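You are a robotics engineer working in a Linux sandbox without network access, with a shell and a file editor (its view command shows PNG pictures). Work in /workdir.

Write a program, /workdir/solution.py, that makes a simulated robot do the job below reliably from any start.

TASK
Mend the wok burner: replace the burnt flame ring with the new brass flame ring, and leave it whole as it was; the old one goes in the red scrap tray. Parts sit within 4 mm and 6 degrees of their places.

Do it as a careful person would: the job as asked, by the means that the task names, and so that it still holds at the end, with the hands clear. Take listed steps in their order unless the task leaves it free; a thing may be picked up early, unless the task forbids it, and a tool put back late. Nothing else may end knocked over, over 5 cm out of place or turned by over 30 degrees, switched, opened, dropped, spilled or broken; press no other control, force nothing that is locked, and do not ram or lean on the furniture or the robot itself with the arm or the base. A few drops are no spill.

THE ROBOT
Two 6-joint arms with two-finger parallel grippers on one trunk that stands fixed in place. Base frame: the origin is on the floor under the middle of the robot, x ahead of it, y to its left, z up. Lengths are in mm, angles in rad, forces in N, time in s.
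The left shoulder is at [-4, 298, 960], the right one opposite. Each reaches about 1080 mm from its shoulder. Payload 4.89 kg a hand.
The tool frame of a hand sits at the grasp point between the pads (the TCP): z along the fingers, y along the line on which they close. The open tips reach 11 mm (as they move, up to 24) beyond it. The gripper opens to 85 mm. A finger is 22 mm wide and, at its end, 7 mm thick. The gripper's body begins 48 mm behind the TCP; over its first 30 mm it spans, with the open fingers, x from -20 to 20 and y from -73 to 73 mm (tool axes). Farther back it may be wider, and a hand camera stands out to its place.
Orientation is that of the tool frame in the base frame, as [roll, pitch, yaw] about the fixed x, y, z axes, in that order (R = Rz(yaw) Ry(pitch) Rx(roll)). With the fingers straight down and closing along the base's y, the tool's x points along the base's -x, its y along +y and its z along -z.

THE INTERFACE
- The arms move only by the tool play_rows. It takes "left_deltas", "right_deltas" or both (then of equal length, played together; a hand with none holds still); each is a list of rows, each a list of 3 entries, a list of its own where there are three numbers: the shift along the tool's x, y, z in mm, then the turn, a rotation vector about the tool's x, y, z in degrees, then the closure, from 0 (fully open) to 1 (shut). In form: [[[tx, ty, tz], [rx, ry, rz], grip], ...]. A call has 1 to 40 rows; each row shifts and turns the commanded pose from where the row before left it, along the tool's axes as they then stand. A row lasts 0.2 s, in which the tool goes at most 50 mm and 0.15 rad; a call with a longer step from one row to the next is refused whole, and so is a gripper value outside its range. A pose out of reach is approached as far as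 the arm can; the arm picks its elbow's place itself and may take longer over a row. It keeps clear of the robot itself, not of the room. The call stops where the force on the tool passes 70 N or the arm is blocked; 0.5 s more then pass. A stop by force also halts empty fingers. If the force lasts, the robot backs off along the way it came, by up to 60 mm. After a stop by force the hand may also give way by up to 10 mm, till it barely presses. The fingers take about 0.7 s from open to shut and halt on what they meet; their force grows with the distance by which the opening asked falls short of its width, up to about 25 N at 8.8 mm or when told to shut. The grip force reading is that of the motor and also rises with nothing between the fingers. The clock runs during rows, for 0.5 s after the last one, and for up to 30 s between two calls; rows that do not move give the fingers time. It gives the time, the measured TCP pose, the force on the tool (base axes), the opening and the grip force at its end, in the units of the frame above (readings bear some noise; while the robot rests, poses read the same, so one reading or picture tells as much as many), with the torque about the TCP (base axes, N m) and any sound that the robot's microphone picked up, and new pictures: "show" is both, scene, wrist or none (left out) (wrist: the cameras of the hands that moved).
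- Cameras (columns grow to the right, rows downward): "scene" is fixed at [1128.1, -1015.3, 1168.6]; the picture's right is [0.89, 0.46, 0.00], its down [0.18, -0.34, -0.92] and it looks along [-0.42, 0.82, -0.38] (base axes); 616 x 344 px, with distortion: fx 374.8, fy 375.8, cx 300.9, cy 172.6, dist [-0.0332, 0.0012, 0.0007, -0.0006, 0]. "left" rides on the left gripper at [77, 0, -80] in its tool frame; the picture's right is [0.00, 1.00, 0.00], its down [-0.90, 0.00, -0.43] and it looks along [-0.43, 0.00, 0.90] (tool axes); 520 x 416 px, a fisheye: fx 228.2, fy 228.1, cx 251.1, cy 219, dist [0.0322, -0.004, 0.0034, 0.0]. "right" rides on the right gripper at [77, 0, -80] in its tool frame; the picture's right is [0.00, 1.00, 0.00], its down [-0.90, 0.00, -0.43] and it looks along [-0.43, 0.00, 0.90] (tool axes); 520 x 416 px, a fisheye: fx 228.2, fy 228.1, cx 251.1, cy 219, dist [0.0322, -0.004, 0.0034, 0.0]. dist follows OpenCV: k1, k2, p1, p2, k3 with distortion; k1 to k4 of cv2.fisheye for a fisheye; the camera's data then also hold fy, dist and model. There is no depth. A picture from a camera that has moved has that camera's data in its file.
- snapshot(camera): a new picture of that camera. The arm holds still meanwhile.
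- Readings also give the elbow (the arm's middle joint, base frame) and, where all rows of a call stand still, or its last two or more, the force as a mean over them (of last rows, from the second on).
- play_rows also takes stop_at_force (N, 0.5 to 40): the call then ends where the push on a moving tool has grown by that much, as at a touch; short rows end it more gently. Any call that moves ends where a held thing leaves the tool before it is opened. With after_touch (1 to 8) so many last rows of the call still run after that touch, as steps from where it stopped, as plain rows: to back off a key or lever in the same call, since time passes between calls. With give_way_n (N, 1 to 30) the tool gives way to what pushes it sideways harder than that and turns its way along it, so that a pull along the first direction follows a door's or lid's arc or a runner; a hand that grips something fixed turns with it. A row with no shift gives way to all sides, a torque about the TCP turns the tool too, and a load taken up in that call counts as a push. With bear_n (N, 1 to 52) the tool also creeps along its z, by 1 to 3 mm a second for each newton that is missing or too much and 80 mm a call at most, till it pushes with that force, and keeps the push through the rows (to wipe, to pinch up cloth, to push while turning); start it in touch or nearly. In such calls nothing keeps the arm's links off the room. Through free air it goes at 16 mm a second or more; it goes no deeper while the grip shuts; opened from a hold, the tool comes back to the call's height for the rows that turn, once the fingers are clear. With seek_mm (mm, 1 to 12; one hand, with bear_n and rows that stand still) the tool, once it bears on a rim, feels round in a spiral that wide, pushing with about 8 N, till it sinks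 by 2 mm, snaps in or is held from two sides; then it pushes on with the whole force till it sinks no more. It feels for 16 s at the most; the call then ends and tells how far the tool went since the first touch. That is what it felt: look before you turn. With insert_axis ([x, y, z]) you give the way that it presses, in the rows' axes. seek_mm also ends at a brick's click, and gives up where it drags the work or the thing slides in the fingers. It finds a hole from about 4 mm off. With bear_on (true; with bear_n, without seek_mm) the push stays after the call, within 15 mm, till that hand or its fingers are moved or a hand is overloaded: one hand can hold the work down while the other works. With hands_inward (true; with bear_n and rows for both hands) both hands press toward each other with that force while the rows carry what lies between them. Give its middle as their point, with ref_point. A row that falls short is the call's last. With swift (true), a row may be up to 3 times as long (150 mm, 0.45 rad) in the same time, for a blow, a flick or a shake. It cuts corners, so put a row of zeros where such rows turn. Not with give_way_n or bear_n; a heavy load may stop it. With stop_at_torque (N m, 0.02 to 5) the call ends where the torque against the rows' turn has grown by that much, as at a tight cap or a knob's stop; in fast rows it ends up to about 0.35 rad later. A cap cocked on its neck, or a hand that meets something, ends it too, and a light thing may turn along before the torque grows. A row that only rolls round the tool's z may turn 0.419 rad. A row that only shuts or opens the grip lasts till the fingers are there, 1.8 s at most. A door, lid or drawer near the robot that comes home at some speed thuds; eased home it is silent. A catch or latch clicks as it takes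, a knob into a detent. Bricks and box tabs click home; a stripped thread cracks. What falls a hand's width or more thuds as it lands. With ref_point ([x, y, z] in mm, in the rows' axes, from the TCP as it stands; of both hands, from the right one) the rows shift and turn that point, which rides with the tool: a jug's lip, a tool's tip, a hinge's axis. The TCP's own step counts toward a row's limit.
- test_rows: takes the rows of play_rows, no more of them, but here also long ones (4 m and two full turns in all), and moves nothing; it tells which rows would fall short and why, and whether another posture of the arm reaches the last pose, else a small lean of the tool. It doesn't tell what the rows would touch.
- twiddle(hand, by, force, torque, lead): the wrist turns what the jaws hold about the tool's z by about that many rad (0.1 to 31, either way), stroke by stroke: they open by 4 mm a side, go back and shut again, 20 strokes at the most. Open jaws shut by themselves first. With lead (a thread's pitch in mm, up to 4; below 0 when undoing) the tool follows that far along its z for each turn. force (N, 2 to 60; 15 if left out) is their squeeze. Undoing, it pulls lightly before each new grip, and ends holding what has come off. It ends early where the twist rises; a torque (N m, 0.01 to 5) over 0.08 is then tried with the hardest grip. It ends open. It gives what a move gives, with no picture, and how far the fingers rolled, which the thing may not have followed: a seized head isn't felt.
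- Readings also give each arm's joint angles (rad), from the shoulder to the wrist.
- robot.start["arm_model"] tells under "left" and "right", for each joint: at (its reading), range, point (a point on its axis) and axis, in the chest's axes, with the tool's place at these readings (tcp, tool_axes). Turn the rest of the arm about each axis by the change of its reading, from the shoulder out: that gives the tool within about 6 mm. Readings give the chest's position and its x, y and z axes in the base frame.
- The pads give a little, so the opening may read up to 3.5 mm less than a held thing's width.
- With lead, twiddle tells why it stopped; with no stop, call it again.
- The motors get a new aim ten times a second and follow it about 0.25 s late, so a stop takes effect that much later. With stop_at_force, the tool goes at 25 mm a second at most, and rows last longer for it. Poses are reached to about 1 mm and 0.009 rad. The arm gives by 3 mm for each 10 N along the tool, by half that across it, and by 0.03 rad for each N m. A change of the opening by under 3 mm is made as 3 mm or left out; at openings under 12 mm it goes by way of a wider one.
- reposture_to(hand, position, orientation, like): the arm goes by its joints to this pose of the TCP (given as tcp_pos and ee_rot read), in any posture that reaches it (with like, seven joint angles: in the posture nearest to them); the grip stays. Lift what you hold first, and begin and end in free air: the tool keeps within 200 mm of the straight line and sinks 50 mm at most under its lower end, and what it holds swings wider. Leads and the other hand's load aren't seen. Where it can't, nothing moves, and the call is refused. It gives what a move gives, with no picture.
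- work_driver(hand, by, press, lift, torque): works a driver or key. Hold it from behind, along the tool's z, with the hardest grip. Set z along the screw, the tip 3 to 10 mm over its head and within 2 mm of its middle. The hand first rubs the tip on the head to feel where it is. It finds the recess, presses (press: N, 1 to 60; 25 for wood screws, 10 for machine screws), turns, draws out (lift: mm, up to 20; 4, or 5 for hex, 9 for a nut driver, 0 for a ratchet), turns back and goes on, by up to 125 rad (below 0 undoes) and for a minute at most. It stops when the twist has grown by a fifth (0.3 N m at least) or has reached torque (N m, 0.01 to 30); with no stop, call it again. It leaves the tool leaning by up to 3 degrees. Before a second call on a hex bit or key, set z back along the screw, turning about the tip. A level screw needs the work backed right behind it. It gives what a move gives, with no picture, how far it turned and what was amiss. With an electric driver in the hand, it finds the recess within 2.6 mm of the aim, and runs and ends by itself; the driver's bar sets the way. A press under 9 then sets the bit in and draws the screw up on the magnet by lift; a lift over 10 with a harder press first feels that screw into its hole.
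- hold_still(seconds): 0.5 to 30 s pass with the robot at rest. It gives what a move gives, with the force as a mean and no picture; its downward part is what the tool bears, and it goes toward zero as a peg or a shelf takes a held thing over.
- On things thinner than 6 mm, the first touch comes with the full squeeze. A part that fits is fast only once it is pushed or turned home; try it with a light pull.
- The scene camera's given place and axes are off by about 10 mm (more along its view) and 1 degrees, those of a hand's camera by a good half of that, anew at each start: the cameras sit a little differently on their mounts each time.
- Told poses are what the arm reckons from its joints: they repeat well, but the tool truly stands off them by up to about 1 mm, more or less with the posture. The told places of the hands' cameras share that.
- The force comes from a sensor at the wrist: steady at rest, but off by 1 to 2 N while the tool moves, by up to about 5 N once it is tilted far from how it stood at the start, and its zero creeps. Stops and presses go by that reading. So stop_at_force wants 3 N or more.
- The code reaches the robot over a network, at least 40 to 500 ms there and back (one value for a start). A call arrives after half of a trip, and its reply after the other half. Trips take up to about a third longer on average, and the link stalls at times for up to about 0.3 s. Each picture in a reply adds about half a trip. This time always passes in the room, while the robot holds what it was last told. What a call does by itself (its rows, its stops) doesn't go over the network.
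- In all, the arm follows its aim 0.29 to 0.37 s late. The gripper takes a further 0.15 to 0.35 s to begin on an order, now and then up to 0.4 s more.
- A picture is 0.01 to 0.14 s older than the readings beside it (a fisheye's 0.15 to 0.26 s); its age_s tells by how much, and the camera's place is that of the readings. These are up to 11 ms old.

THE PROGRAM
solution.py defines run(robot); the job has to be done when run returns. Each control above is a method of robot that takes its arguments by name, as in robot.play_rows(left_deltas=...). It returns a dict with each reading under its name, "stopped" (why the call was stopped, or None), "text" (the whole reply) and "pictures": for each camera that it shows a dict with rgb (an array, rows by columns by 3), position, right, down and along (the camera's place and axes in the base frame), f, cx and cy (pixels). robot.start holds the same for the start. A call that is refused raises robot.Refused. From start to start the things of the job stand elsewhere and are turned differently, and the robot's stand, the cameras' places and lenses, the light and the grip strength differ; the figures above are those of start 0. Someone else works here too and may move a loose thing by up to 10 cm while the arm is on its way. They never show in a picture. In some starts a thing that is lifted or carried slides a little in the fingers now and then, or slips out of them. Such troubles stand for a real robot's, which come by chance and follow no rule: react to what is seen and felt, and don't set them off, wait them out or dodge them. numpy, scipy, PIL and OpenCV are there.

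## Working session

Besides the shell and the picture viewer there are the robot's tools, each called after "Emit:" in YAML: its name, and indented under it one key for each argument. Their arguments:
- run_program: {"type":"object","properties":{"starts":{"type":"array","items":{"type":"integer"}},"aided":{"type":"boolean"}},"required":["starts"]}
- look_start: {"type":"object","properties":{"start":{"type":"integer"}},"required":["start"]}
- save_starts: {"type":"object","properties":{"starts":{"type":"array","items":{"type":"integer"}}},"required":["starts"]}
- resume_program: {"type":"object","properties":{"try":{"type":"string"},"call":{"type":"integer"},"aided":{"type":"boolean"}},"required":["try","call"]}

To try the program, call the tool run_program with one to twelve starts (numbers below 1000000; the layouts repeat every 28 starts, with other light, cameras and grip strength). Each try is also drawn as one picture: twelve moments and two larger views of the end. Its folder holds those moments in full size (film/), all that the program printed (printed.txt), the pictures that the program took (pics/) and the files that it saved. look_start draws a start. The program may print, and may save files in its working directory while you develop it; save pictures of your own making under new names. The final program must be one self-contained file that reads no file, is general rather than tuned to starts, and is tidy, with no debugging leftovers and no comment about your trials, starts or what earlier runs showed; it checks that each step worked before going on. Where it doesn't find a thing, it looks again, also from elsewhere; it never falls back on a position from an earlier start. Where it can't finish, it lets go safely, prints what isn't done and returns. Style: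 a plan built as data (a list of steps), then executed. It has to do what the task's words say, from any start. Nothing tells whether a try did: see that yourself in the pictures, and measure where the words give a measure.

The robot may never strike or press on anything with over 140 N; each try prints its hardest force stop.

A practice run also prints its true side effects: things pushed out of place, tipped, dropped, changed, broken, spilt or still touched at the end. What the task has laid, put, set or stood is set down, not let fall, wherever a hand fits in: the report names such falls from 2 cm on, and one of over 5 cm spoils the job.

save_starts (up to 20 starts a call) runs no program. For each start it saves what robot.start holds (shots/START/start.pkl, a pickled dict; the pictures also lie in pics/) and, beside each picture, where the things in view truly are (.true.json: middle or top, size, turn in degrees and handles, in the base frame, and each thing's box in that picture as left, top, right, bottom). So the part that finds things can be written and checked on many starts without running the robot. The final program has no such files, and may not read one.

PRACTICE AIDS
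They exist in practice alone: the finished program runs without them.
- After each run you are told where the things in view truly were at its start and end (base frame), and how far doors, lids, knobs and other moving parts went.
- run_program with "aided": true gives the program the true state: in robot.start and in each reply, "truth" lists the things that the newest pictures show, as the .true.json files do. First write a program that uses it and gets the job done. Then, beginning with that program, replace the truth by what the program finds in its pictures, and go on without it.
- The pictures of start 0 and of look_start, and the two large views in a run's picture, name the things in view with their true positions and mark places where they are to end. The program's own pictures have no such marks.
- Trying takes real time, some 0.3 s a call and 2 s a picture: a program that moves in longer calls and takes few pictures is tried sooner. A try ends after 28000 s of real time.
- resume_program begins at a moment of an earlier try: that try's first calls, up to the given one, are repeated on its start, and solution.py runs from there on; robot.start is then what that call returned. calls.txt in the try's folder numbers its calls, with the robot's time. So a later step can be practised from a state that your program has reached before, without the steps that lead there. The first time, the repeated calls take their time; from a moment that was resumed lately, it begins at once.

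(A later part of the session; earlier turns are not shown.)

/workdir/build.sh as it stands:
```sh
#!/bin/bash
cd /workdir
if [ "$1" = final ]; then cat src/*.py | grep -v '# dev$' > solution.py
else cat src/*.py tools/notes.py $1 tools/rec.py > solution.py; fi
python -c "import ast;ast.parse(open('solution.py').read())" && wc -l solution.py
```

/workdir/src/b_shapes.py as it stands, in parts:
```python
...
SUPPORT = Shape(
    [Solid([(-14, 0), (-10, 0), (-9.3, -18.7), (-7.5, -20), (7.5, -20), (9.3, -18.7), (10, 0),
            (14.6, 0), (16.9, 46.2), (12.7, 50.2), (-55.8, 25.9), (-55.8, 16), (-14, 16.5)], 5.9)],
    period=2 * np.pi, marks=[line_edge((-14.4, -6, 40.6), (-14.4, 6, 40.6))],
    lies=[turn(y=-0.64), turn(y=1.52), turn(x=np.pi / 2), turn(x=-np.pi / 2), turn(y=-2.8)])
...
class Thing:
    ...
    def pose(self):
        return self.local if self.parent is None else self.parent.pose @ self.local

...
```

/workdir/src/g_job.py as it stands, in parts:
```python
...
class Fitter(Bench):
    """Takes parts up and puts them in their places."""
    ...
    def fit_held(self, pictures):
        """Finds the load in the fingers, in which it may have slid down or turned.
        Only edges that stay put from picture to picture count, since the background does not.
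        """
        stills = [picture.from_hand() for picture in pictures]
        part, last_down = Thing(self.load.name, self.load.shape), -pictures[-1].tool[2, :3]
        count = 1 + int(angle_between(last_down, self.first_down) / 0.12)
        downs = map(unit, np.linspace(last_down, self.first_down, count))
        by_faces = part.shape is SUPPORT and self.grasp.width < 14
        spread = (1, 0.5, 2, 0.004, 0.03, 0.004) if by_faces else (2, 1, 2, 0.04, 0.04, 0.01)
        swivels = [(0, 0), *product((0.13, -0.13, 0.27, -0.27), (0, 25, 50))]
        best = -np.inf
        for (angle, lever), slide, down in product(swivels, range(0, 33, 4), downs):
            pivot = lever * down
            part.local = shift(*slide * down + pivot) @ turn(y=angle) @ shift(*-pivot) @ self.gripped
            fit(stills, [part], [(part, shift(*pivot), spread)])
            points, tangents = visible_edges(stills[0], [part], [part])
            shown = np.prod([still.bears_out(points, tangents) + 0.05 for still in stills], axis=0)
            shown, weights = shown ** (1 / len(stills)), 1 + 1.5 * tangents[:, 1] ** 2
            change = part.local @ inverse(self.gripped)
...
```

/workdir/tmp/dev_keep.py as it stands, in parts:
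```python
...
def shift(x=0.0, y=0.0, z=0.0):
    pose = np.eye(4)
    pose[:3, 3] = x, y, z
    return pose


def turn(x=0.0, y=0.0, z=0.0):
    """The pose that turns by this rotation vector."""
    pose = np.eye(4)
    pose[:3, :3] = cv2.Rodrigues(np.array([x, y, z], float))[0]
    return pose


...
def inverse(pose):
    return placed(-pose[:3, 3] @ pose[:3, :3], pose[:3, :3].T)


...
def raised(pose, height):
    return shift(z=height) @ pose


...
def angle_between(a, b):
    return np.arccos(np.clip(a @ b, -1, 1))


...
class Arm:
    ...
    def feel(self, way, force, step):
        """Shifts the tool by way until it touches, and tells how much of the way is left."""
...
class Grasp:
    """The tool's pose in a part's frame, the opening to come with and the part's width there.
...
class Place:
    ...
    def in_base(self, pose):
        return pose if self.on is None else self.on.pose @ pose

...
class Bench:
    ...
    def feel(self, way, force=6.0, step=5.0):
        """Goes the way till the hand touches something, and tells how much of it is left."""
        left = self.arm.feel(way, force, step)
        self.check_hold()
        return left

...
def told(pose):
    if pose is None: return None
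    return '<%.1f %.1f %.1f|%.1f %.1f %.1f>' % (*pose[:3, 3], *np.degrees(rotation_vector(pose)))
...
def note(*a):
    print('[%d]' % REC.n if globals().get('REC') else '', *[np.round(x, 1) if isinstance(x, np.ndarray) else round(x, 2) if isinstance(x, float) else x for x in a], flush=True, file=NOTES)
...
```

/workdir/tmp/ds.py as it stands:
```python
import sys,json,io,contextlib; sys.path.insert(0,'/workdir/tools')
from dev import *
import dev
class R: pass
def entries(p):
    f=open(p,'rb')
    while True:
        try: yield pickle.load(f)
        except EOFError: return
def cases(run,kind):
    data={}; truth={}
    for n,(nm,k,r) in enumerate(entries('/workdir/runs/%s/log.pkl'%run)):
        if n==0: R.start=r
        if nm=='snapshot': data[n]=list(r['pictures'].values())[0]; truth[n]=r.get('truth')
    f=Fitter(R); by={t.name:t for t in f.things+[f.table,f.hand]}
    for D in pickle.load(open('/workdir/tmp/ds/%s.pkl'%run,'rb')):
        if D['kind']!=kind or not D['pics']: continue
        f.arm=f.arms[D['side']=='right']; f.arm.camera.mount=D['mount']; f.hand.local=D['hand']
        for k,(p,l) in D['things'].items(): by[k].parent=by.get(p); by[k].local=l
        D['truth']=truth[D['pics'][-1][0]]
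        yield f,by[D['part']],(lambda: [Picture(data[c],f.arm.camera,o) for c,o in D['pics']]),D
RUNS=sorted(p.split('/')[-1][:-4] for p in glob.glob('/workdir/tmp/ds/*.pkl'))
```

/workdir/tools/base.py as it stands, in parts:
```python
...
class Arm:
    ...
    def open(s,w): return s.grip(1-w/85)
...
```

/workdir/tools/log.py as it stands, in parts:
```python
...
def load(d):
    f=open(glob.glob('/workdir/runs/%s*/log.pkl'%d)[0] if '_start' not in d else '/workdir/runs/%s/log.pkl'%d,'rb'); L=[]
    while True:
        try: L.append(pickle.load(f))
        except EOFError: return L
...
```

```bash
cd /workdir && cat src/a_head.py src/d_arm.py src/f_cell.py
```

```text
"""Mend the wok burner: swap the burnt flame ring for the brass one.

The parts are found by fitting their known shapes to the edges in the hand cameras' pictures.
The job is a list of steps, each of which brings one part to one place and is checked by sight.
Poses are 4x4 matrices; lengths are in mm and angles in rad.
"""
from contextlib import suppress
from copy import copy
from dataclasses import dataclass, replace
from functools import cached_property, lru_cache, partial
from itertools import chain, islice, product

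import cv2
import numpy as np
from scipy.spatial import cKDTree
from scipy.spatial.transform import Rotation

TABLE = 740.0
UP = np.array([0.0, 0.0, 1.0])
RANDOM = np.random.default_rng(0)


class Failure(Exception):
    """A step cannot be done."""


class Mishap(Exception):
    """Something went otherwise than planned; the step can be tried again."""


# ---------------------------------------------------------------- poses

def shift(x=0.0, y=0.0, z=0.0):
    pose = np.eye(4)
    pose[:3, 3] = x, y, z
    return pose


def turn(x=0.0, y=0.0, z=0.0):
    """The pose that turns by this rotation vector."""
    pose = np.eye(4)
    pose[:3, :3] = cv2.Rodrigues(np.array([x, y, z], float))[0]
    return pose


def placed(position, axes):
    pose = np.eye(4)
    pose[:3, :3], pose[:3, 3] = axes, position
    return pose


def inverse(pose):
    return placed(-pose[:3, 3] @ pose[:3, :3], pose[:3, :3].T)


def carry(pose, points):
    return np.asarray(points, float) @ pose[:3, :3].T + pose[:3, 3]


def raised(pose, height):
    return shift(z=height) @ pose


def rotation_vector(pose):
    return Rotation.from_matrix(pose[:3, :3]).as_rotvec()


def bearing(vector):
    return np.arctan2(vector[1], vector[0])


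def wrapped(angle):
    return (angle + np.pi) % (2 * np.pi) - np.pi


def unit(vector):
    return vector / (np.linalg.norm(vector) + 1e-12)


def angle_between(a, b):
    return np.arccos(np.clip(a @ b, -1, 1))


def tilt(pose):
    return angle_between(pose[:3, 2], UP)


def is_level(pose):
    """Whether the pose's z axis points about straight up or down."""
    return abs(pose[2, 2]) > 0.99


def circle(count):
    return np.linspace(0, 2 * np.pi, count, endpoint=False)


def fingers_down(heading=0.0, pitch=0.0):
    """Tool axes with the camera behind the heading and the fingers swung toward it by pitch."""
    return turn(z=heading) @ turn(y=np.pi - pitch)


# ---------------------------------------------------------------- the arm

class Arm:
    """One arm: what it can reach, and its moves in terms of poses of the tool."""

    FULL_OPENING = 85.0

    def __init__(self, robot, side):
        self.robot, self.side, self.reading = robot, side, robot.start
        self.outward = 1 if side == 'left' else -1
        shoulder = robot.start['arm_model'][side]['point'][0]
        self.base = np.add(robot.start['chest position'], shoulder)
        self.aim = self.measured
        self.asked_opening = min(self.opening, self.FULL_OPENING)
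        self.camera = Camera(self.aim, robot.start['pictures'][side])
        self.skews = []

    @property
    def measured(self):
        axes = Rotation.from_euler('xyz', self.reading[self.side + '_ee_rot']).as_matrix()
        return placed(self.reading[self.side + '_tcp_pos'], axes)

    @property
    def position(self):
        """The TCP as read, less the reading's steady offset from the cameras' told places."""
        return self.measured[:3, 3] - np.median(self.skews, axis=0)

    @property
    def force(self):
        return np.array(self.reading[self.side + '_contact_force'])

    @property
    def opening(self):
        return self.reading[self.side + '_width']

    def posture(self, pose):
        """The first joint's angle, the span from shoulder to wrist and the last joint's angle."""
        wrist = pose[:3, 3] - 242 * pose[:3, 2] - self.base
        pan = bearing(wrist) + self.outward * np.arcsin(134 / max(np.hypot(*wrist[:2]), 134))
        ahead = np.array([np.cos(pan), np.sin(pan), 0])
        link = np.cross(pose[:3, 2], np.cross(UP, ahead))
        link /= np.linalg.norm(link)
        span = np.hypot((wrist - 100 * link) @ ahead, (wrist - 100 * link)[2])
        return pan, span, np.arctan2(link @ pose[:3, 1], -link @ pose[:3, 0])

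    def reaches(self, pose, spare=0.0):
        """Whether the arm gets there with that to spare. A low, upright hand may come nearer."""
        _, span, roll = self.posture(pose)
        off_body = min(np.linalg.norm((pose[:3, 3] - self.base)[:2]), pose[0, 3])
        nearer = 90 * (pose[2, 3] < TABLE + 130 and tilt(pose) > 2.6)
        return (260 - nearer + spare < span < 808 - spare and abs(roll) < 2.95 - spare / 100
                and off_body > 320 - nearer + spare)

    def swing(self, pose):
        """The heading, unwound as the last joint has it, and the lean off straight down."""
        pan, _, roll = self.posture(pose)
        slant = pose @ inverse(fingers_down())
        _, _, z, w = Rotation.from_matrix(slant[:3, :3]).as_quat()
        heading = pan - roll + wrapped(2 * np.arctan2(z, w) - pan + roll)
        return np.r_[heading, rotation_vector(turn(z=-heading) @ slant)]

    def drawn_in(self, pose):
        """The pose, moved toward the shoulder if the arm is too short for it."""
        inward = (self.base - pose[:3, 3]) * (1, 1, 0)
        for _ in range(2):
            excess = max(self.posture(pose)[1] - 810, 0)
            pose = shift(*inward * excess / np.linalg.norm(inward)) @ pose
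        return pose

    def path(self, start, goal, step):
        """Poses from start to goal, one for each row, that keep the joints off their stops."""
        a, b = self.swing(start), self.swing(goal)
        way = goal[:3, 3] - start[:3, 3]
        count = int(max(np.linalg.norm(way) / step, np.linalg.norm(b - a) / 0.13)) + 1
        poses = [start]
        for share in np.linspace(0, 1, count + 1)[1:]:
            heading, *lean = a + share * (b - a)
            axes = turn(z=heading) @ turn(*lean) @ fingers_down()
            pose = self.drawn_in(shift(*start[:3, 3] + share * way) @ axes)
            stride = (pose - poses[-1])[:3, 3]
            poses += [shift(*-stride / 2) @ pose, pose] if np.linalg.norm(stride) > 49 else [pose]
        return poses[1:]

    def play(self, poses, **options):
        """Goes through the poses, a row for each, and tells whether it got through unstopped."""
        closure = 1 - self.asked_opening / self.FULL_OPENING
        for first in range(0, len(poses), 40):
            chunk = poses[first:first + 40]
            steps = [inverse(a) @ b for a, b in zip([self.aim, *chunk], chunk)]
            rows = [[step[:3, 3].tolist(), np.degrees(rotation_vector(step)).tolist(), closure]
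                    for step in steps]
            self.reading = self.robot.play_rows(**{self.side + '_deltas': rows}, **options)
            if self.reading['stopped'] or 'out of reach' in self.reading['text']:
                self.aim = self.measured
                return False
            self.aim = chunk[-1]
        return True

    def move(self, *goals, step=40.0):
        """Goes through the goals and comes to rest."""
        poses = [self.aim]
        for goal in goals:
            poses += self.path(poses[-1], goal, step)
        return self.play(poses[1:] + poses[-1:] * 2)

    def feel(self, way, force, step):
        """Shifts the tool by way until it touches, and tells how much of the way is left."""
        start, length = self.aim, np.linalg.norm(way)
        if self.play(self.path(start, shift(*way) @ start, step), stop_at_force=force):
            return 0.0
        gone = (self.aim - start)[:3, 3] @ way / length
        self.aim = shift(*way * gone / length) @ start
        return length - gone

    def set_opening(self, opening):
        self.asked_opening = opening
        self.play([self.aim])

    def rest(self):
        self.play([self.aim] * 2)

    def look(self):
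        data = self.robot.snapshot(camera=self.side)['pictures'][self.side]
        picture = Picture(data, self.camera, self.opening)
        self.aim = picture.tool
        self.skews.append((self.measured - picture.tool)[:3, 3])
        return picture


# ---------------------------------------------------------------- the work table

class Bench:
    """What is known of the table, and how to look at it and move over it."""

    FOUND = 0.45

    def __init__(self, robot):
        self.robot = robot
        self.arms = [Arm(robot, side) for side in ('left', 'right')]
        self.arm = None
        self.hand = Thing('hand', None, np.eye(4))
        self.load = self.grasp = self.gripped = self.lost = None
        self.trust = 0  # how many more setbacks the load's hold may meet before it is taken anew
        self.frame = Thing('burner frame', FRAME)
        self.burnt_ring = Thing('burnt flame ring', BURNT_RING, RING_SEAT, self.frame)
        self.shield = Thing('wind shield', SHIELD, SHIELD_SEAT, self.frame)
        self.cap = Thing('burner cap', CAP, CAP_SEAT, self.frame)
        self.supports = [Thing(f'pan support {k + 1}', SUPPORT, socket, self.frame)
                         for k, socket in enumerate(SOCKETS)]
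        self.block = Thing('slotted block', BLOCK)
        self.brass_ring = Thing('brass flame ring', BRASS_RING)
        self.tray = Thing('scrap tray', TRAY)
        self.leaflet = Thing('leaflet', LEAFLET)
        self.table = Thing('table', TABLE_TOP)
        self.things = [self.frame, self.burnt_ring, self.shield, self.cap, *self.supports,
                       self.block, self.brass_ring, self.tray, self.leaflet]

    @property
    def scene(self):
        """The things whose places are known."""
        return [thing for thing in self.things if thing.root.local is not None]

    def on_table(self, point, margin=0.0):
        if self.table.local is None:
            return True
        local = carry(inverse(self.table.pose), point)
        return bool(np.all(abs(local[:2]) < TABLE_TOP.high[:2] - margin))

    # -- moving

    def reaches(self, tool, spare=0.0):
        """Whether the arm gets there from above, and stays well off the wall behind the table."""
        if self.table.local is not None:
            tcp, wrist = carry(inverse(self.table.pose) @ tool, [(0, 0, 0), (0, 0, -242)])
            if max(tcp[1] + 115, wrist[1] + 170) > TABLE_TOP.high[1] - spare:
                return False
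        return tilt(tool) > np.pi - 1.0 + spare / 100 and self.arm.reaches(tool, spare)

    def clearance(self, tool, opening, ignoring=None, step=6.0):
        """The room round the hand, and round its load (were it to slide) unless that is ignored."""
        points = carry(tool, hand_skin(int(np.clip(opening, 0, 85)), step))
        if self.load not in (None, ignoring):
            load = carry(tool @ self.load.local, self.load.shape.skin)
            points = np.vstack([points, load, load - 20 * UP])
        others = [thing for thing in self.scene if thing not in (self.load, ignoring)]
        return min(distance_to(others, points).min(), points[:, 2].min() - TABLE)

    def check_hold(self):
        """Raises a mishap if the load has left the fingers or has tumbled between them."""
        self.hand.local = self.arm.aim
        if self.load and ('held thing left' in (self.arm.reading.get('stopped') or '')
                          or self.arm.opening < max(self.grasp.width - 9, self.grasp.width / 3)):
            part = self.load
            self.arm.set_opening(0)
            note('LOST', part.name, self.arm.opening, part.pose[:3, 3])  # dev
            self.grasp, self.trust = replace(self.grasp, width=self.arm.opening), 0
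            if self.arm.opening < 2:
                self.lost, self.load = part, None
                part.put(part.pose, self.table)
            raise Mishap(f'the {part.name} has slipped')

    def go(self, *goals, step=40.0):
        through = self.arm.move(*goals, step=step)
        self.check_hold()
        if not through:
            raise Mishap('the arm was stopped on its way')

    def feel(self, way, force=6.0, step=5.0):
        """Goes the way till the hand touches something, and tells how much of it is left."""
        left = self.arm.feel(way, force, step)
        self.check_hold()
        return left

    def travel(self, goal):
        """Up as far as is needed to clear everything, across, and down by feel."""
        start, opening = self.arm.aim, max(self.arm.opening, self.arm.asked_opening)
        lowest = min(start[2, 3], goal[2, 3])
        if np.linalg.norm((goal - start)[:2, 3]) > 60:
            lowest = max(lowest, TABLE + 125)
        for height in np.arange(lowest, TABLE + 500, 10.0):
            a, b = (self.arm.drawn_in(raised(pose, max(height - pose[2, 3], 0)))
                    for pose in (start, goal))
            if all(self.clearance(pose, opening) > 16 for pose in [b, a, *self.arm.path(a, b, 20)]):
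                break
        self.go(a, a, b, step=30.0 if self.load else 45.0)
        if b[2, 3] > goal[2, 3] + 1:
            if self.feel((goal - b)[:3, 3]) > 1:
                raise Mishap('something is in the way')
            self.arm.rest()

    # -- looking

    def look(self):
        picture = self.arm.look()
        self.hand.local = picture.tool
        return picture

    def viewpoint(self, target, distance, swing, pitch):
        """A free pose of the tool that shows the target from about that side, if there is one."""
        ahead = bearing(target - self.arm.base)
        for more, lean, farther in product((0, -0.4, -0.7), (0, 0.3, 0.6), (0, 50, 100)):
            axes = fingers_down(ahead + swing * (1 + more), pitch + lean)
            camera = axes @ MOUNT
            sight = camera[:3, :3] @ (0, -np.sin(0.3), np.cos(0.3))
            tool = shift(*target - (distance + farther) * sight - camera[:3, 3]) @ axes
            if self.reaches(tool, 5) and self.clearance(tool, 85) > 30:
                return tool
        return None

    def views(self, target, sides):
        """Pictures of the target from these sides: (distance, swing round it, pitch)."""
        pictures = []
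        for side in sides:
            tool = self.viewpoint(target, *side)
            if tool is not None:
                if not self.load:
                    self.arm.asked_opening = Arm.FULL_OPENING
                self.travel(tool)
                pictures.append(self.look())
        return pictures

    def gap(self, thing, pose):
        """How far the thing, in that pose, is from all others; below 0 if it is partly in one."""
        others = [other for other in self.scene if not other.rides_on(thing)]
        theirs = np.vstack([np.zeros(3), *(other.skin for other in others)])
        return min(distance_to(others, carry(pose, thing.shape.skin)).min(),
                   thing.shape.distance(carry(inverse(pose), theirs)).min())

    def has_room(self, thing, pose):
        return self.on_table(pose[:3, 3]) and self.gap(thing, pose) > -4.5

    def fit_standing(self, thing, pictures, spread, rise=0.6):
        """Fits a thing that stands on the table, and tells how well the pictures agree."""
        thing.put(thing.shape.laid(thing.pose), None)
        swivel = spread / thing.shape.radius * bool(thing.shape.period or not is_level(thing.pose))
        fit(pictures, self.scene,
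            [(thing, shift(*thing.middle), (spread, spread, rise, 0.002, 0.002, swivel))])
        return agreement(pictures, [thing], self.scene)

    def fit_resting(self, part, pictures, spread=1.2):
        """Fits a part that rests on something else, and tells how well the pictures agree."""
        about, angle = part.pose @ shift(*part.shape.middle), spread / 50
        fit(pictures, self.scene,
            [(part, about, [spread] * 3 + [angle, angle, angle * bool(part.shape.period)])])
        return agreement(pictures, [part], self.scene)

    def search(self, thing, pictures, centre, half, possible=None, rise=0.6, needed=FOUND):
        """Seeks a standing thing within half of the centre, and tells whether it is found."""
        former, cell = thing.local, 4 + half / 300
        thing.local = thing.shape.rests[0] if former is None else thing.shape.laid(former)
        thing.local = shift(*-thing.middle[:2]) @ thing.local
        evidence = Evidence(pictures, centre, half, cell)
        scene = self.scene + [thing] * (thing not in self.things)
        fitted, possible = [(0.0, former)], possible or partial(self.has_room, thing)
        for pose in evidence.candidates(thing, scene, [thing.pose], 4, possible):
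            thing.put(pose, None)
            fitted.append((self.fit_standing(thing, pictures, cell, rise), thing.local))
        score, pose = max(fitted, key=lambda item: item[0])
        thing.local = pose if score > needed else former
        note('search', thing.name, [round(s, 2) for s, _ in fitted[1:]], told(pose))  # dev
        return score > needed

    def find(self, thing, pictures, centre, half, **options):
        """Seeks a standing thing in the pictures, and failing that in more from elsewhere."""
        if pictures and self.search(thing, pictures, centre, half, **options):
            return
        for offset, swing in (((0, 0), 0), ((-1, 0), 1), ((1, 0), -1), ((0, -1), 1), ((0, 1), -1)):
            target = np.r_[centre[:2] + np.multiply(offset, min(half, 400) / 2), TABLE]
            fresh = self.views(target, [(400, 0.3 * swing, 0.2), (370, 1.5 * swing or 1.5, 0)])
            pictures += fresh
            if fresh and self.search(thing, fresh, centre, half, **options):
                return
        raise Failure(f'the {thing.name} is not to be found')

    def keep_track(self, thing, pictures, needed=FOUND):
        """Fits a standing thing anew or else seeks it, and tells whether it was where expected."""
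        def little_turned(pose):
            return thing.shape.alike(pose, former, np.inf, 1.0) and self.has_room(thing, pose)

        if thing in (None, self.table):
            return True
        former, tool, opening = thing.local, self.arm.aim, self.arm.asked_opening
        score = self.fit_standing(thing, pictures, 2.5)
        note('track', thing.name, round(score, 2), told(inverse(former) @ thing.pose))  # dev
        if score < needed:
            thing.local = former
            self.find(thing, [], thing.middle, 170, possible=little_turned)
        unmoved = thing.shape.alike(former, thing.local, 6.0, 0.05)
        if unmoved and score < needed:
            self.arm.asked_opening = opening
            self.travel(tool)
        return unmoved

    def refit_shield(self, pictures):
        """Finds how the shield sits on the burner, should something have tipped it."""
        shield = self.shield
        if agreement(pictures, [shield], self.scene) < self.FOUND:
            fitted = [(self.FOUND, shield.local)]
            for side in (turn(z=a) for a in circle(8)):
                shield.local = SHIELD_SEAT @ side @ shift(52) @ turn(y=0.25) @ shift(-46) @ side.T
                fitted.append((self.fit_resting(shield, pictures, 4.0), shield.local))
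            shield.local = max(fitted, key=lambda item: item[0])[1]
            note('shield', [round(s, 2) for s, _ in fitted[1:]], told(shield.local))  # dev

    def review(self, pictures):
        """Seeks what the pictures should show, but do not."""
        for thing in self.scene:
            shown = sum(len(visible_edges(picture, [thing], self.scene)[0]) for picture in pictures)
            if shown < len(thing.shape.edges) / 3:
                continue
            if thing.parent is None:
                with suppress(Failure):
                    self.keep_track(thing, pictures)
            elif thing is self.shield and thing.parent is self.frame:
                self.refit_shield(pictures)

    # -- the first look round

    def find_burner(self):
        """Seeks the burner from where the hands are, turning them if need be."""
        pictures = [Picture(self.robot.start['pictures'][arm.side], arm.camera, arm.opening)
                    for arm in self.arms]
        for swing in (0, 0.8, -0.8):
            for arm in self.arms:
                arm.move(shift(*arm.aim[:3, 3]) @ fingers_down(swing * -arm.outward, 0.45))
                pictures.append(arm.look())
            if self.search(self.frame, pictures, (750, 0), 700, rise=3.0, needed=0.3):
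                return pictures
        raise Failure('the burner is not to be found')

    def calibrate(self, arm, pictures, things, spread=4.0):
        """Measures how an arm's camera sits on its hand, together with the things' places."""
        for thing in things:
            thing.put(thing.shape.laid(thing.pose), None)
        level = spread, spread, 0.3, 0.001, 0.001
        free = [(thing, thing.pose, (*level, spread / thing.shape.radius)) for thing in things]
        own = [picture for picture in pictures if picture.camera is arm.camera]
        fit(own, self.scene, free, arm.camera)
        note('mount', told(inverse(MOUNT) @ arm.camera.mount), [told(t.pose) for t in things])  # dev

    def survey(self):
        """Finds everything, chooses the arm to work with and draws the other one back."""
        pictures = self.find_burner()
        burner = self.frame.middle
        self.arm, idle = sorted(self.arms, key=lambda arm: np.linalg.norm(arm.base - burner))
        idle.move(shift(*idle.base + (350, 0, 190)) @ fingers_down())
        pictures += self.views(burner, [(400, 0, 0.3), (370, 1.6, 0)])
        self.calibrate(self.arm, pictures, [self.frame])
        self.calibrate(idle, pictures, [self.frame], 0.1)
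        work = [self.frame, self.block, self.brass_ring, self.tray]
        for thing in work[1:]:
            self.find(thing, pictures, burner, 520)
        self.calibrate(self.arm, pictures, work)
        self.calibrate(idle, pictures, work, 0.1)
        self.find_table(pictures, work)
        self.find_leaflet(pictures)
        pictures += self.views(burner + 30 * UP, [(220, 2.6, 0), (200, 0.4, 0.2), (230, -1.6, 0.1)])
        self.calibrate(self.arm, pictures, work)
        self.turn_valve_right(pictures[-5:])
        if not self.keep_track(self.frame, pictures[-3:]):
            self.turn_valve_right(self.views(self.frame.middle, [(300, 0, 0.2), (300, 1.6, 0)]))

    def find_table(self, pictures, things):
        """Finds the table under the things. Its y axis is to point away from the robot."""
        def under_all(pose):
            return np.all(abs(carry(inverse(pose), middles)[:, :2]) < TABLE_TOP.high[:2] - 30)

        middles = np.array([thing.middle for thing in things])
        self.find(self.table, pictures, middles.mean(0), 850, possible=under_all)
        if inverse(self.table.pose)[1, 3] > 0:
            self.table.local = self.table.pose @ turn(z=np.pi)

    def find_leaflet(self, pictures):
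        """Finds the leaflet, if there is one: it stands on the table and faces the robot."""
        def faces_robot(pose):
            return (pose[:3, 0] @ self.table.pose[:3, 1] > 0.7 and self.gap(self.leaflet, pose) > 0
                    and all(map(self.on_table, carry(pose, [(-96, -190, 0), (-96, 190, 0)]))))

        with suppress(Failure):
            self.find(self.leaflet, pictures, self.frame.middle, 560, possible=faces_robot)

    def turn_valve_right(self, pictures):
        """The frame looks much the same at each third of a turn, but for its valve."""
        def score(pose):
            self.frame.local = pose
            return agreement(pictures, [self.frame], self.scene)

        self.frame.local = max([self.frame.pose @ turn(z=a) for a in circle(3)], key=score)
```

```bash
cd /workdir && cat tmp/drop.py; echo ------; cat tmp/drop2.py; echo ------; cat tmp/seekdump.py; echo -----; cat tmp/h1.py; echo ----; cat tools/sum.sh; awk 'length>100 {print FILENAME": "FNR": "$0}' src/*.py | grep -v '# dev$'
```

```text
# dev: lets parts fall on the way, and saves what the search gets
import random as _random
DROP = dict(armed=False, fitter=None, n=0, rng=None)
_play, _take, _seek, _look, _do = Arm.play, Fitter.take, Fitter.seek, Arm.look, Fitter.do
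def play(self, poses, **options):
    f = DROP['fitter']
    if f and f.load and DROP['armed'] and not options and len(poses) >= 5 and np.linalg.norm((poses[-1] - self.aim)[:2, 3]) > DROP['least']:
        DROP['armed'] = False
        k = DROP['rng'].randrange(2, len(poses) - 1)
        closure = [1.0] * k + [1 - (f.grasp.width + 7) / 85] * 4
        chunk = (poses + poses[-1:] * 4)[:k + 4]
        steps = [inverse(a) @ b for a, b in zip([self.aim, *chunk], chunk)]
        rows = [[s[:3, 3].tolist(), np.degrees(rotation_vector(s)).tolist(), c] for s, c in zip(steps, closure)]
        self.reading = self.robot.play_rows(**{self.side + '_deltas': rows[:40]})
        self.aim = self.measured
        note('INJECT drop', f.load.name, self.aim[:3, 3])
        _play(self, [self.aim] * 3); _play(self, [self.aim])
        return False
    return _play(self, poses, **options)
def do(self, step):
    DROP['fitter'] = self
    if DROP['rng'] is None:
        DROP['rng'] = _random.Random(int(self.frame.pose[0, 3] * 1000)); DROP['skip'] = DROP['rng'].random() < SKIP
    DROP['armed'] = DROP['rng'].random() < (0.0 if DROP['skip'] and step.place in self.slots else CHANCE)
    DROP['least'] = 20 if DROP['rng'].random() < 0.2 else 60
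    DROP['skip_used'] = True
    return _do(self, step)
def look(self):
    p = _look(self); return p
def seek(self, part, pictures, centre, half, hints):
    DROP['n'] += 1
    last = REC.last
    truth = [t for t in last.get('truth', []) if t['name'] in part.name and np.linalg.norm(np.subtract(t['centre'], centre)[:2]) < half * 1.5] if last else None
    D = dict(part=part.name, centre=centre, half=half, hints=hints, mount=self.arm.camera.mount, side=self.arm.side, pics=[p.data for p in pictures], truth=truth,
             things={t.name: (t.parent and t.parent.name, t.local) for t in self.things + [self.table]})
    score = _seek(self, part, pictures, centre, half, hints)
    D['result'] = part.pose; D['score'] = score
    _pickle.dump(D, open('seek%02d.pkl' % DROP['n'], 'wb'))
    note('   found', part.middle, round(np.degrees(tilt(part.pose))), 'truth', [(t['centre'], t['tilt']) for t in truth or []])
    return score
Arm.play, Fitter.seek, Fitter.do = play, seek, do
SKIP, CHANCE = 0.3, 0.45
------

# dev: lets a support fall into the shield once on the way out and once on the way back
import random as _random
DROP = dict(done=set(), rng=None)
_line_up = Fitter.line_up
def line_up(self, place):
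    DROP['rng'] = DROP['rng'] or _random.Random(int(self.frame.pose[0, 3] * 1000))
    rng = DROP['rng']
    back = place in self.sockets and self.brass_ring.parent is self.frame
    key = (back, self.load.name)
    if self.load.shape is SUPPORT and key not in DROP['done'] and key in ((False, 'pan support 3'), (True, 'pan support 3'), (True, 'pan support 2')):
        DROP['done'].add(key)
        if key != (False, 'pan support 3') or rng.random() < 0.6:
            a = rng.uniform(0, 6.28); r = rng.uniform(52, 68)
            at = self.frame.pose[:3, 3] + (r * np.cos(a), r * np.sin(a), 0)
            self.travel(shift(at[0], at[1], TABLE + 185) @ placed((0, 0, 0), self.arm.aim[:3, :3]))
            self.arm.set_opening(self.grasp.width + 7); self.arm.rest()
            note('INJECT drop', self.load.name, self.arm.aim[:3, 3])
            self.arm.set_opening(0)
            self.check_hold()
    return _line_up(self, place)
Fitter.line_up = line_up
------

SEEKS = [0]
_seek = Fitter.seek
def seek(self, part, pictures, centre, half, hints):
    SEEKS[0] += 1
    last = REC.last
    truth = [t for t in last.get('truth', []) if t['name'] in part.name and np.linalg.norm(np.subtract(t['centre'], centre)[:2]) < half * 1.5] if last else None
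    D = dict(part=part.name, centre=centre, half=half, hints=hints, mount=self.arm.camera.mount, side=self.arm.side, pics=[p.data for p in pictures], truth=truth,
             things={t.name: (t.parent and t.parent.name, t.local) for t in self.things + [self.table]})
    score = _seek(self, part, pictures, centre, half, hints)
    D['result'] = part.pose; D['score'] = score
    _pickle.dump(D, open('seek%02d.pkl' % SEEKS[0], 'wb'))
    note('   found', part.middle, round(np.degrees(tilt(part.pose))), 'truth', [(t['centre'], t['tilt']) for t in truth or []])
    return score
Fitter.seek = seek
-----
from ds import *
for run_ in RUNS[int(sys.argv[1])::2]:
    for f,part,pics,D in cases(run_,'held'):
        if part.shape is not SUPPORT or run_=='033_start3': continue
        f.load,f.gripped,f.first_down=part,D['gripped'],D['first_down']; f.grasp=Grasp(None,0,D['width'],0,D['gkind'])
        P=pics(); o=io.StringIO(); t=time.time()
        with contextlib.redirect_stdout(o): f.fit_held(P)
        ch=inverse(D['result'])@part.local; tip=np.linalg.norm(carry(ch,(0,0,-20))-(0,0,-20))
        tr=[t_ for t_ in D['truth'] or [] if t_['name']=='pan support' and np.linalg.norm(t_['centre']-part.middle)<35]
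        print('%5.1f %4.1f'%(tip,np.degrees(np.linalg.norm(rotation_vector(ch)))),run_,D['pics'][-1][0],round(D['width']),o.getvalue().strip()[19:],'old',told(D['result']@inverse(D['gripped'])),[(np.round(t_['centre']-part.middle).tolist(),t_['tilt'],round(np.degrees(tilt(part.pose)))) for t_ in tr],'%.1fs'%(time.time()-t),flush=True)
----
#!/bin/bash
for d in /workdir/runs/$1*; do echo "## $(basename $d) steps $(grep -c '==' $d/notes.txt) taps $(grep -c 'lower' $d/notes.txt)"; grep -E "INJECT|LOST|MISHAP|NOT SEATED|STOP|FAIL" $d/notes.txt | cut -c1-${2:-260}; awk '/search/ && n {print} /==/{n=1}' $d/notes.txt | cut -c1-150; done
src/g_job.py: 211:             part.local = shift(*slide * down + pivot) @ turn(y=angle) @ shift(*-pivot) @ self.gripped
```

```bash
cd /workdir && python - <<'E'
import re
p='src/g_job.py'; s=open(p).read()
old="""            part.local = shift(*slide * down + pivot) @ turn(y=angle) @ shift(*-pivot) @ self.gripped
"""
new="""            slip = shift(*slide * down + pivot) @ turn(y=angle) @ shift(*-pivot)
            part.local = slip @ self.gripped
"""
assert old in s
open(p,'w').write(s.replace(old,new))
E
./build.sh tmp/seekdump.py; cat tmp/ds.py | head -50
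cat > tmp/h3.py <<'E'
from ds import *
for run_ in RUNS[int(sys.argv[1])::2]:
    for f,part,pics,D in cases(run_,'held'):
        if part.shape is SUPPORT or run_=='033_start3': continue
        f.load,f.gripped,f.first_down=part,D['gripped'],D['first_down']; f.grasp=Grasp(None,0,D['width'],0,D['gkind'])
        P=pics(); o=io.StringIO(); t=time.time()
        with contextlib.redirect_stdout(o): f.fit_held(P)
        ch=inverse(D['result'])@part.local; tip=np.linalg.norm(ch[:3,3])
        print('%5.1f %4.1f'%(tip,np.degrees(angle_between(ch[:3,2],UP))),run_,D['pics'][-1][0],round(D['width']),o.getvalue().strip()[5:],'old',told(D['result']@inverse(D['gripped'])),'%.1fs'%(time.time()-t),flush=True)
E
cd tmp; (timeout 550 python h3.py 0 > h3_0.txt 2>&1 &) ; timeout 550 python h3.py 1 > h3_1.txt 2>&1; sleep 5; cat h3_0.txt h3_1.txt | wc -l; cat h3_0.txt h3_1.txt | sort -g -r | head -12 | cut -c1-200;  cat h3_0.txt h3_1.txt | sort -k2 -g -r | head -5 | cut -c1-200
```

```text
1877 solution.py
import sys,json,io,contextlib; sys.path.insert(0,'/workdir/tools')
from dev import *
import dev
class R: pass
def entries(p):
    f=open(p,'rb')
    while True:
        try: yield pickle.load(f)
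        except EOFError: return
def cases(run,kind):
    data={}; truth={}
    for n,(nm,k,r) in enumerate(entries('/workdir/runs/%s/log.pkl'%run)):
        if n==0: R.start=r
        if nm=='snapshot': data[n]=list(r['pictures'].values())[0]; truth[n]=r.get('truth')
    f=Fitter(R); by={t.name:t for t in f.things+[f.table,f.hand]}
    for D in pickle.load(open('/workdir/tmp/ds/%s.pkl'%run,'rb')):
        if D['kind']!=kind or not D['pics']: continue
        f.arm=f.arms[D['side']=='right']; f.arm.camera.mount=D['mount']; f.hand.local=D['hand']
        for k,(p,l) in D['things'].items(): by[k].parent=by.get(p); by[k].local=l
        D['truth']=truth[D['pics'][-1][0]]
        yield f,by[D['part']],(lambda: [Picture(data[c],f.arm.camera,o) for c,o in D['pics']]),D
RUNS=sorted(p.split('/')[-1][:-4] for p in glob.glob('/workdir/tmp/ds/*.pkl'))
399
  9.9  4.0 032_start32 164 26 burnt flame ring 2 13.7 0.45 <-1.0 6.5 4.1|10.0 4.2 0.1> old <4.2 3.3 -0.6|4.8 5.9 -0.6> 12.2s
  1.4  1.2 031_start1019 103 52 burner cap 2 57.3 0.88 <-0.3 -0.1 1.1|-0.0 0.8 -0.0> old <0.2 -0.1 0.1|0.1 2.0 0.0> 2.3s
  1.3  1.4 021_start52 242 52 burner cap 1 37.7 0.7 <-0.5 0.3 -0.1|0.4 1.8 0.0> old <-0.8 0.2 1.0|-0.6 0.8 -0.0> 1.2s
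  1.2  2.1 021_start52 101 52 burner cap 2 50.7 0.82 <-0.8 0.2 1.1|0.5 1.3 0.0> old <-0.1 -0.0 -0.1|-1.0 -0.1 0.0> 2.1s
  0.6  1.9 021_start52 246 52 burner cap 2 26.8 0.59 <-0.8 0.4 1.2|-0.2 -0.1 0.0> old <-1.0 0.3 1.0|-0.9 1.6 -0.1> 2.1s
  0.6  0.8 021_start50 210 52 burner cap 2 23.2 0.52 <-0.7 0.4 0.1|0.1 0.6 0.0> old <-0.9 0.5 0.6|0.9 0.7 0.1> 2.1s
  0.6  0.7 021_start51 211 52 burner cap 2 23.5 0.53 <-0.2 0.2 0.2|0.9 0.7 0.0> old <-0.4 0.1 0.6|0.9 0.0 -0.0> 2.1s
  0.6  0.6 035_start40 242 52 burner cap 2 31.9 0.59 <0.3 0.3 0.0|0.6 0.2 0.0> old <0.1 0.3 0.4|0.5 -0.3 -0.0> 2.3s
  0.5  0.7 032_start32 96 52 burner cap 1 59.8 0.9 <-0.3 0.2 0.2|0.0 1.5 0.0> old <-0.4 0.1 0.6|-0.1 0.8 0.0> 1.4s
  0.5  0.3 032_start33 102 52 burner cap 2 48.4 0.78 <0.2 0.1 -0.1|-0.4 -0.5 -0.0> old <0.4 0.0 -0.5|-0.5 -0.2 -0.0> 2.5s
  0.5  0.3 031_start1019 233 52 burner cap 2 41.0 0.7 <0.1 0.1 0.1|0.4 0.1 0.0> old <0.3 0.1 -0.3|0.5 0.4 0.0> 2.2s
  0.4  1.0 021_start52 230 52 burner cap 1 40.7 0.7 <-0.3 0.2 0.1|0.4 0.6 0.0> old <-0.2 0.3 0.3|0.3 -0.4 -0.0> 1.2s
  9.9  4.0 032_start32 164 26 burnt flame ring 2 13.7 0.45 <-1.0 6.5 4.1|10.0 4.2 0.1> old <4.2 3.3 -0.6|4.8 5.9 -0.6> 12.2s
  1.2  2.1 021_start52 101 52 burner cap 2 50.7 0.82 <-0.8 0.2 1.1|0.5 1.3 0.0> old <-0.1 -0.0 -0.1|-1.0 -0.1 0.0> 2.1s
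  0.6  1.9 021_start52 246 52 burner cap 2 26.8 0.59 <-0.8 0.4 1.2|-0.2 -0.1 0.0> old <-1.0 0.3 1.0|-0.9 1.6 -0.1> 2.1s
  1.3  1.4 021_start52 242 52 burner cap 1 37.7 0.7 <-0.5 0.3 -0.1|0.4 1.8 0.0> old <-0.8 0.2 1.0|-0.6 0.8 -0.0> 1.2s
  1.4  1.2 031_start1019 103 52 burner cap 2 57.3 0.88 <-0.3 -0.1 1.1|-0.0 0.8 -0.0> old <0.2 -0.1 0.1|0.1 2.0 0.0> 2.3s
```

```bash
cd /workdir && python - <<'E'
p='src/g_job.py'; s=open(p).read()
old="""        swivels = [(0, 0), *product((0.13, -0.13, 0.27, -0.27), (0, 25, 50))]
"""
new="""        levers = (0, 25, 50) if part.shape is SUPPORT else (0,)
        swivels = [(0, 0), *product((0.13, -0.13, 0.27, -0.27), levers)]
"""
assert old in s
open(p,'w').write(s.replace(old,new))
E
diff tmp/bak5/g_job.py src/g_job.py 2>/dev/null || ls tmp/bak5
cat > tmp/wedge.py <<'E'

# dev: sets a support down askew once for each of two sockets
import random as _random
WEDGE = dict(done=set(), rng=None)
_lower = Fitter.lower_into
def lower_into(self, place, goal, offset):
    WEDGE['rng'] = WEDGE['rng'] or _random.Random(int(self.frame.pose[0, 3] * 1000))
    rng = WEDGE['rng']
    if place in self.sockets and self.brass_ring.parent is self.frame and self.load.name not in WEDGE['done'] and self.load.name != 'pan support 2':
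        WEDGE['done'].add(self.load.name)
        lean = rng.choice((-1, 1)) * rng.uniform(0.12, 0.22)
        seat = place.in_base(goal)
        wrong = seat @ shift(0, 0, -20) @ turn(y=lean) @ shift(0, 0, 20)
        tool = wrong @ inverse(self.load.local)
        self.go(raised(tool, 37), step=10.0)
        left = self.feel(-42 * UP, 14.0, step=2.0)
        note('INJECT wedge', self.load.name, round(lean, 2), round(left, 1), self.arm.force)
        if left < 12:
            return True
        self.go(raised(tool, 50), step=12.0)
        return False
    return _lower(self, place, goal, offset)
Fitter.lower_into = lower_into
E
./build.sh "tmp/seekdump.py tmp/wedge.py"; grep -n "SUPPORT\b" src/b_shapes.py | head; sed -n '/^SUPPORT/,/^$/p' src/b_shapes.py; grep -n "SOCKETS\|SLOTS" src/b_shapes.py
```

```text
165a166,181
>     def fit_seated(self, part, pictures):
>         """Fits a part that rests on something; in a fitting place it may be wedged askew."""
>         seats = [pose for home in self.homes[part.shape] for pose in home.poses
>                  if home.on is part.parent and part.shape.alike(pose, part.local, 20, 0.5)]
>         sides = [turn(z=a) for a in circle(2 if part.shape.period else 6)]
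>         askew = [seat @ side @ shift(12 * lean, 0, 40 * lean) @ turn(y=lean) @ side.T
>                  for seat, side, lean in product(seats, sides, (0.12, 0.22))]
>         fitted = []
>         for poses, doubt in (([part.local, *seats], 0.0), (askew, 0.06)):
>             for pose in poses:
>                 part.local = pose
>                 fitted.append((self.fit_resting(part, pictures) - doubt, part.local))
>         score, part.local = max(fitted, key=lambda item: item[0])
>         note('   seated', [round(s, 2) for s, _ in fitted])  # dev
>         return score
> 
174c190
<             score = self.fit_resting(part, pictures)
---
>             score = self.fit_seated(part, pictures)
190a207,208
>         levers = (0, 25, 50) if part.shape is SUPPORT else (0,)
>         swivels = [(0, 0), *product((0.13, -0.13, 0.27, -0.27), levers)]
192,194c210,214
<         for angle, slide, down in product((0, 0.13, -0.13, 0.27, -0.27), range(0, 33, 4), downs):
<             part.local = shift(*slide * down) @ turn(y=angle) @ self.gripped
<             fit(stills, [part], [(part, np.eye(4), spread)])
---
>         for (angle, lever), slide, down in product(swivels, range(0, 33, 4), downs):
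>             pivot = lever * down
>             slip = shift(*slide * down + pivot) @ turn(y=angle) @ shift(*-pivot)
>             part.local = slip @ self.gripped
>             fit(stills, [part], [(part, shift(*pivot), spread)])
199,200c219,221
<             along = change[:3, 3] @ down
<             odd = (np.linalg.norm(change[:3, 3] - along * down) / 1.5,
---
>             moved = carry(change, pivot) - pivot
>             along = moved @ down
>             odd = (np.linalg.norm(moved - along * down) / 1.5,
433a455
>                     unseen = not self.load and (step.look_first or not step.is_done())
a_head.py
b_shapes.py
c_vision.py
d_arm.py
e_grasps.py
f_cell.py
g_job.py
1901 solution.py
174:SUPPORT = Shape(
SUPPORT = Shape(
    [Solid([(-14, 0), (-10, 0), (-9.3, -18.7), (-7.5, -20), (7.5, -20), (9.3, -18.7), (10, 0),
            (14.6, 0), (16.9, 46.2), (12.7, 50.2), (-55.8, 25.9), (-55.8, 16), (-14, 16.5)], 5.9)],
    period=2 * np.pi, marks=[line_edge((-14.4, -6, 40.6), (-14.4, 6, 40.6))],
    lies=[turn(y=-0.64), turn(y=1.52), turn(x=np.pi / 2), turn(x=-np.pi / 2), turn(y=-2.8)])
RING_BODY = [Solid([(21.3, 0), (52, 0), (52, 6.3), (44, 6.3), (44, 20.3), (42, 22), (23.5, 22),
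                    (21.8, 20.3)], plain=(3, 5, 6))]
BURNT_RING = Shape(RING_BODY, period=0, lies=[np.eye(4), OVER])
BRASS_RING = Shape(RING_BODY, period=0, hue=0.87, lies=[np.eye(4), OVER])
SHIELD = Shape(
    [Solid([(45, 0), (78, 0), (78, 30), (73.8, 30), (73.8, 3.4), (45, 3.4)], plain=(4,))], period=0)
CAP = Shape(
    [Solid([(0, -9), (20, -9), (20, 0), (25.8, 0), (25.8, 13), (14, 16), (0, 17)], plain=(2, 5))],
    period=0, lies=[np.eye(4), turn(y=-np.pi / 2), OVER])
BLOCK = Shape([Solid(rectangle(-37.5, 37.5, 0, 27), 95.2)], period=np.pi, hue=0.45,
              marks=[rim_edges(10.7, 6.5, slot) for slot in SLOTS],
              holes=[Solid(rectangle(-10.7, 10.7, -22, 10), 6.5, slot) for slot in SLOTS])
TRAY = Shape(
    [Solid([(-74, 0), (74, 0), (74, 21.5), (70, 21.5), (70, 4), (-70, 4), (-70, 21.5),
            (-74, 21.5)], 84),
     *(Solid(rectangle(80, 84, 0, 21.5), 74, turn(z=a)) for a in (np.pi / 2, -np.pi / 2))],
    period=np.pi, hue=0.0, edges=[rim_edges(74, 84, shift(z=z)) for z in (21, 4)])
TABLE_TOP = Shape([Solid(rectangle(-600, 600, -0.1, 0), 350)], period=np.pi, step=50.0,
                  edges=[rim_edges(600, 350, np.eye(4))])
PAGE = shift(-96, 0, 0) @ turn(y=-1.086)
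PANELS = [((1, -210), (1, 210)), ((141, -200), (141, 200)), ((298, -210), (298, 210)),
          ((1, -210), (298, -210)), ((1, 210), (298, 210)), ((8, 100), (271, 100)),
          ((8, -51), (141, -51))]
LEAFLET = Shape([Solid([(-96, 0), (96, 0), (43, 264)], 210)], period=2 * np.pi, step=12.0,
                edges=[line_edge(*carry(PAGE, [(*a, 0), (*b, 0)])) for a, b in PANELS]
                + [Solid([(41, 0)], at=PAGE @ shift(70, -127)).edges()])

158:SOCKETS = [turn(z=a) @ shift(104, 0, 85) for a in circle(3)]
159:SLOTS = [shift(0, y, 27) for y in (0, -65, 65)]
172:    period=2 * np.pi, hue=3.55, marks=[rim_edges(11, 7, socket) for socket in SOCKETS],
173:    holes=[Solid(rectangle(-11, 11, -22, 10), 7, socket) for socket in SOCKETS])
189:              marks=[rim_edges(10.7, 6.5, slot) for slot in SLOTS],
190:              holes=[Solid(rectangle(-10.7, 10.7, -22, 10), 6.5, slot) for slot in SLOTS])
```

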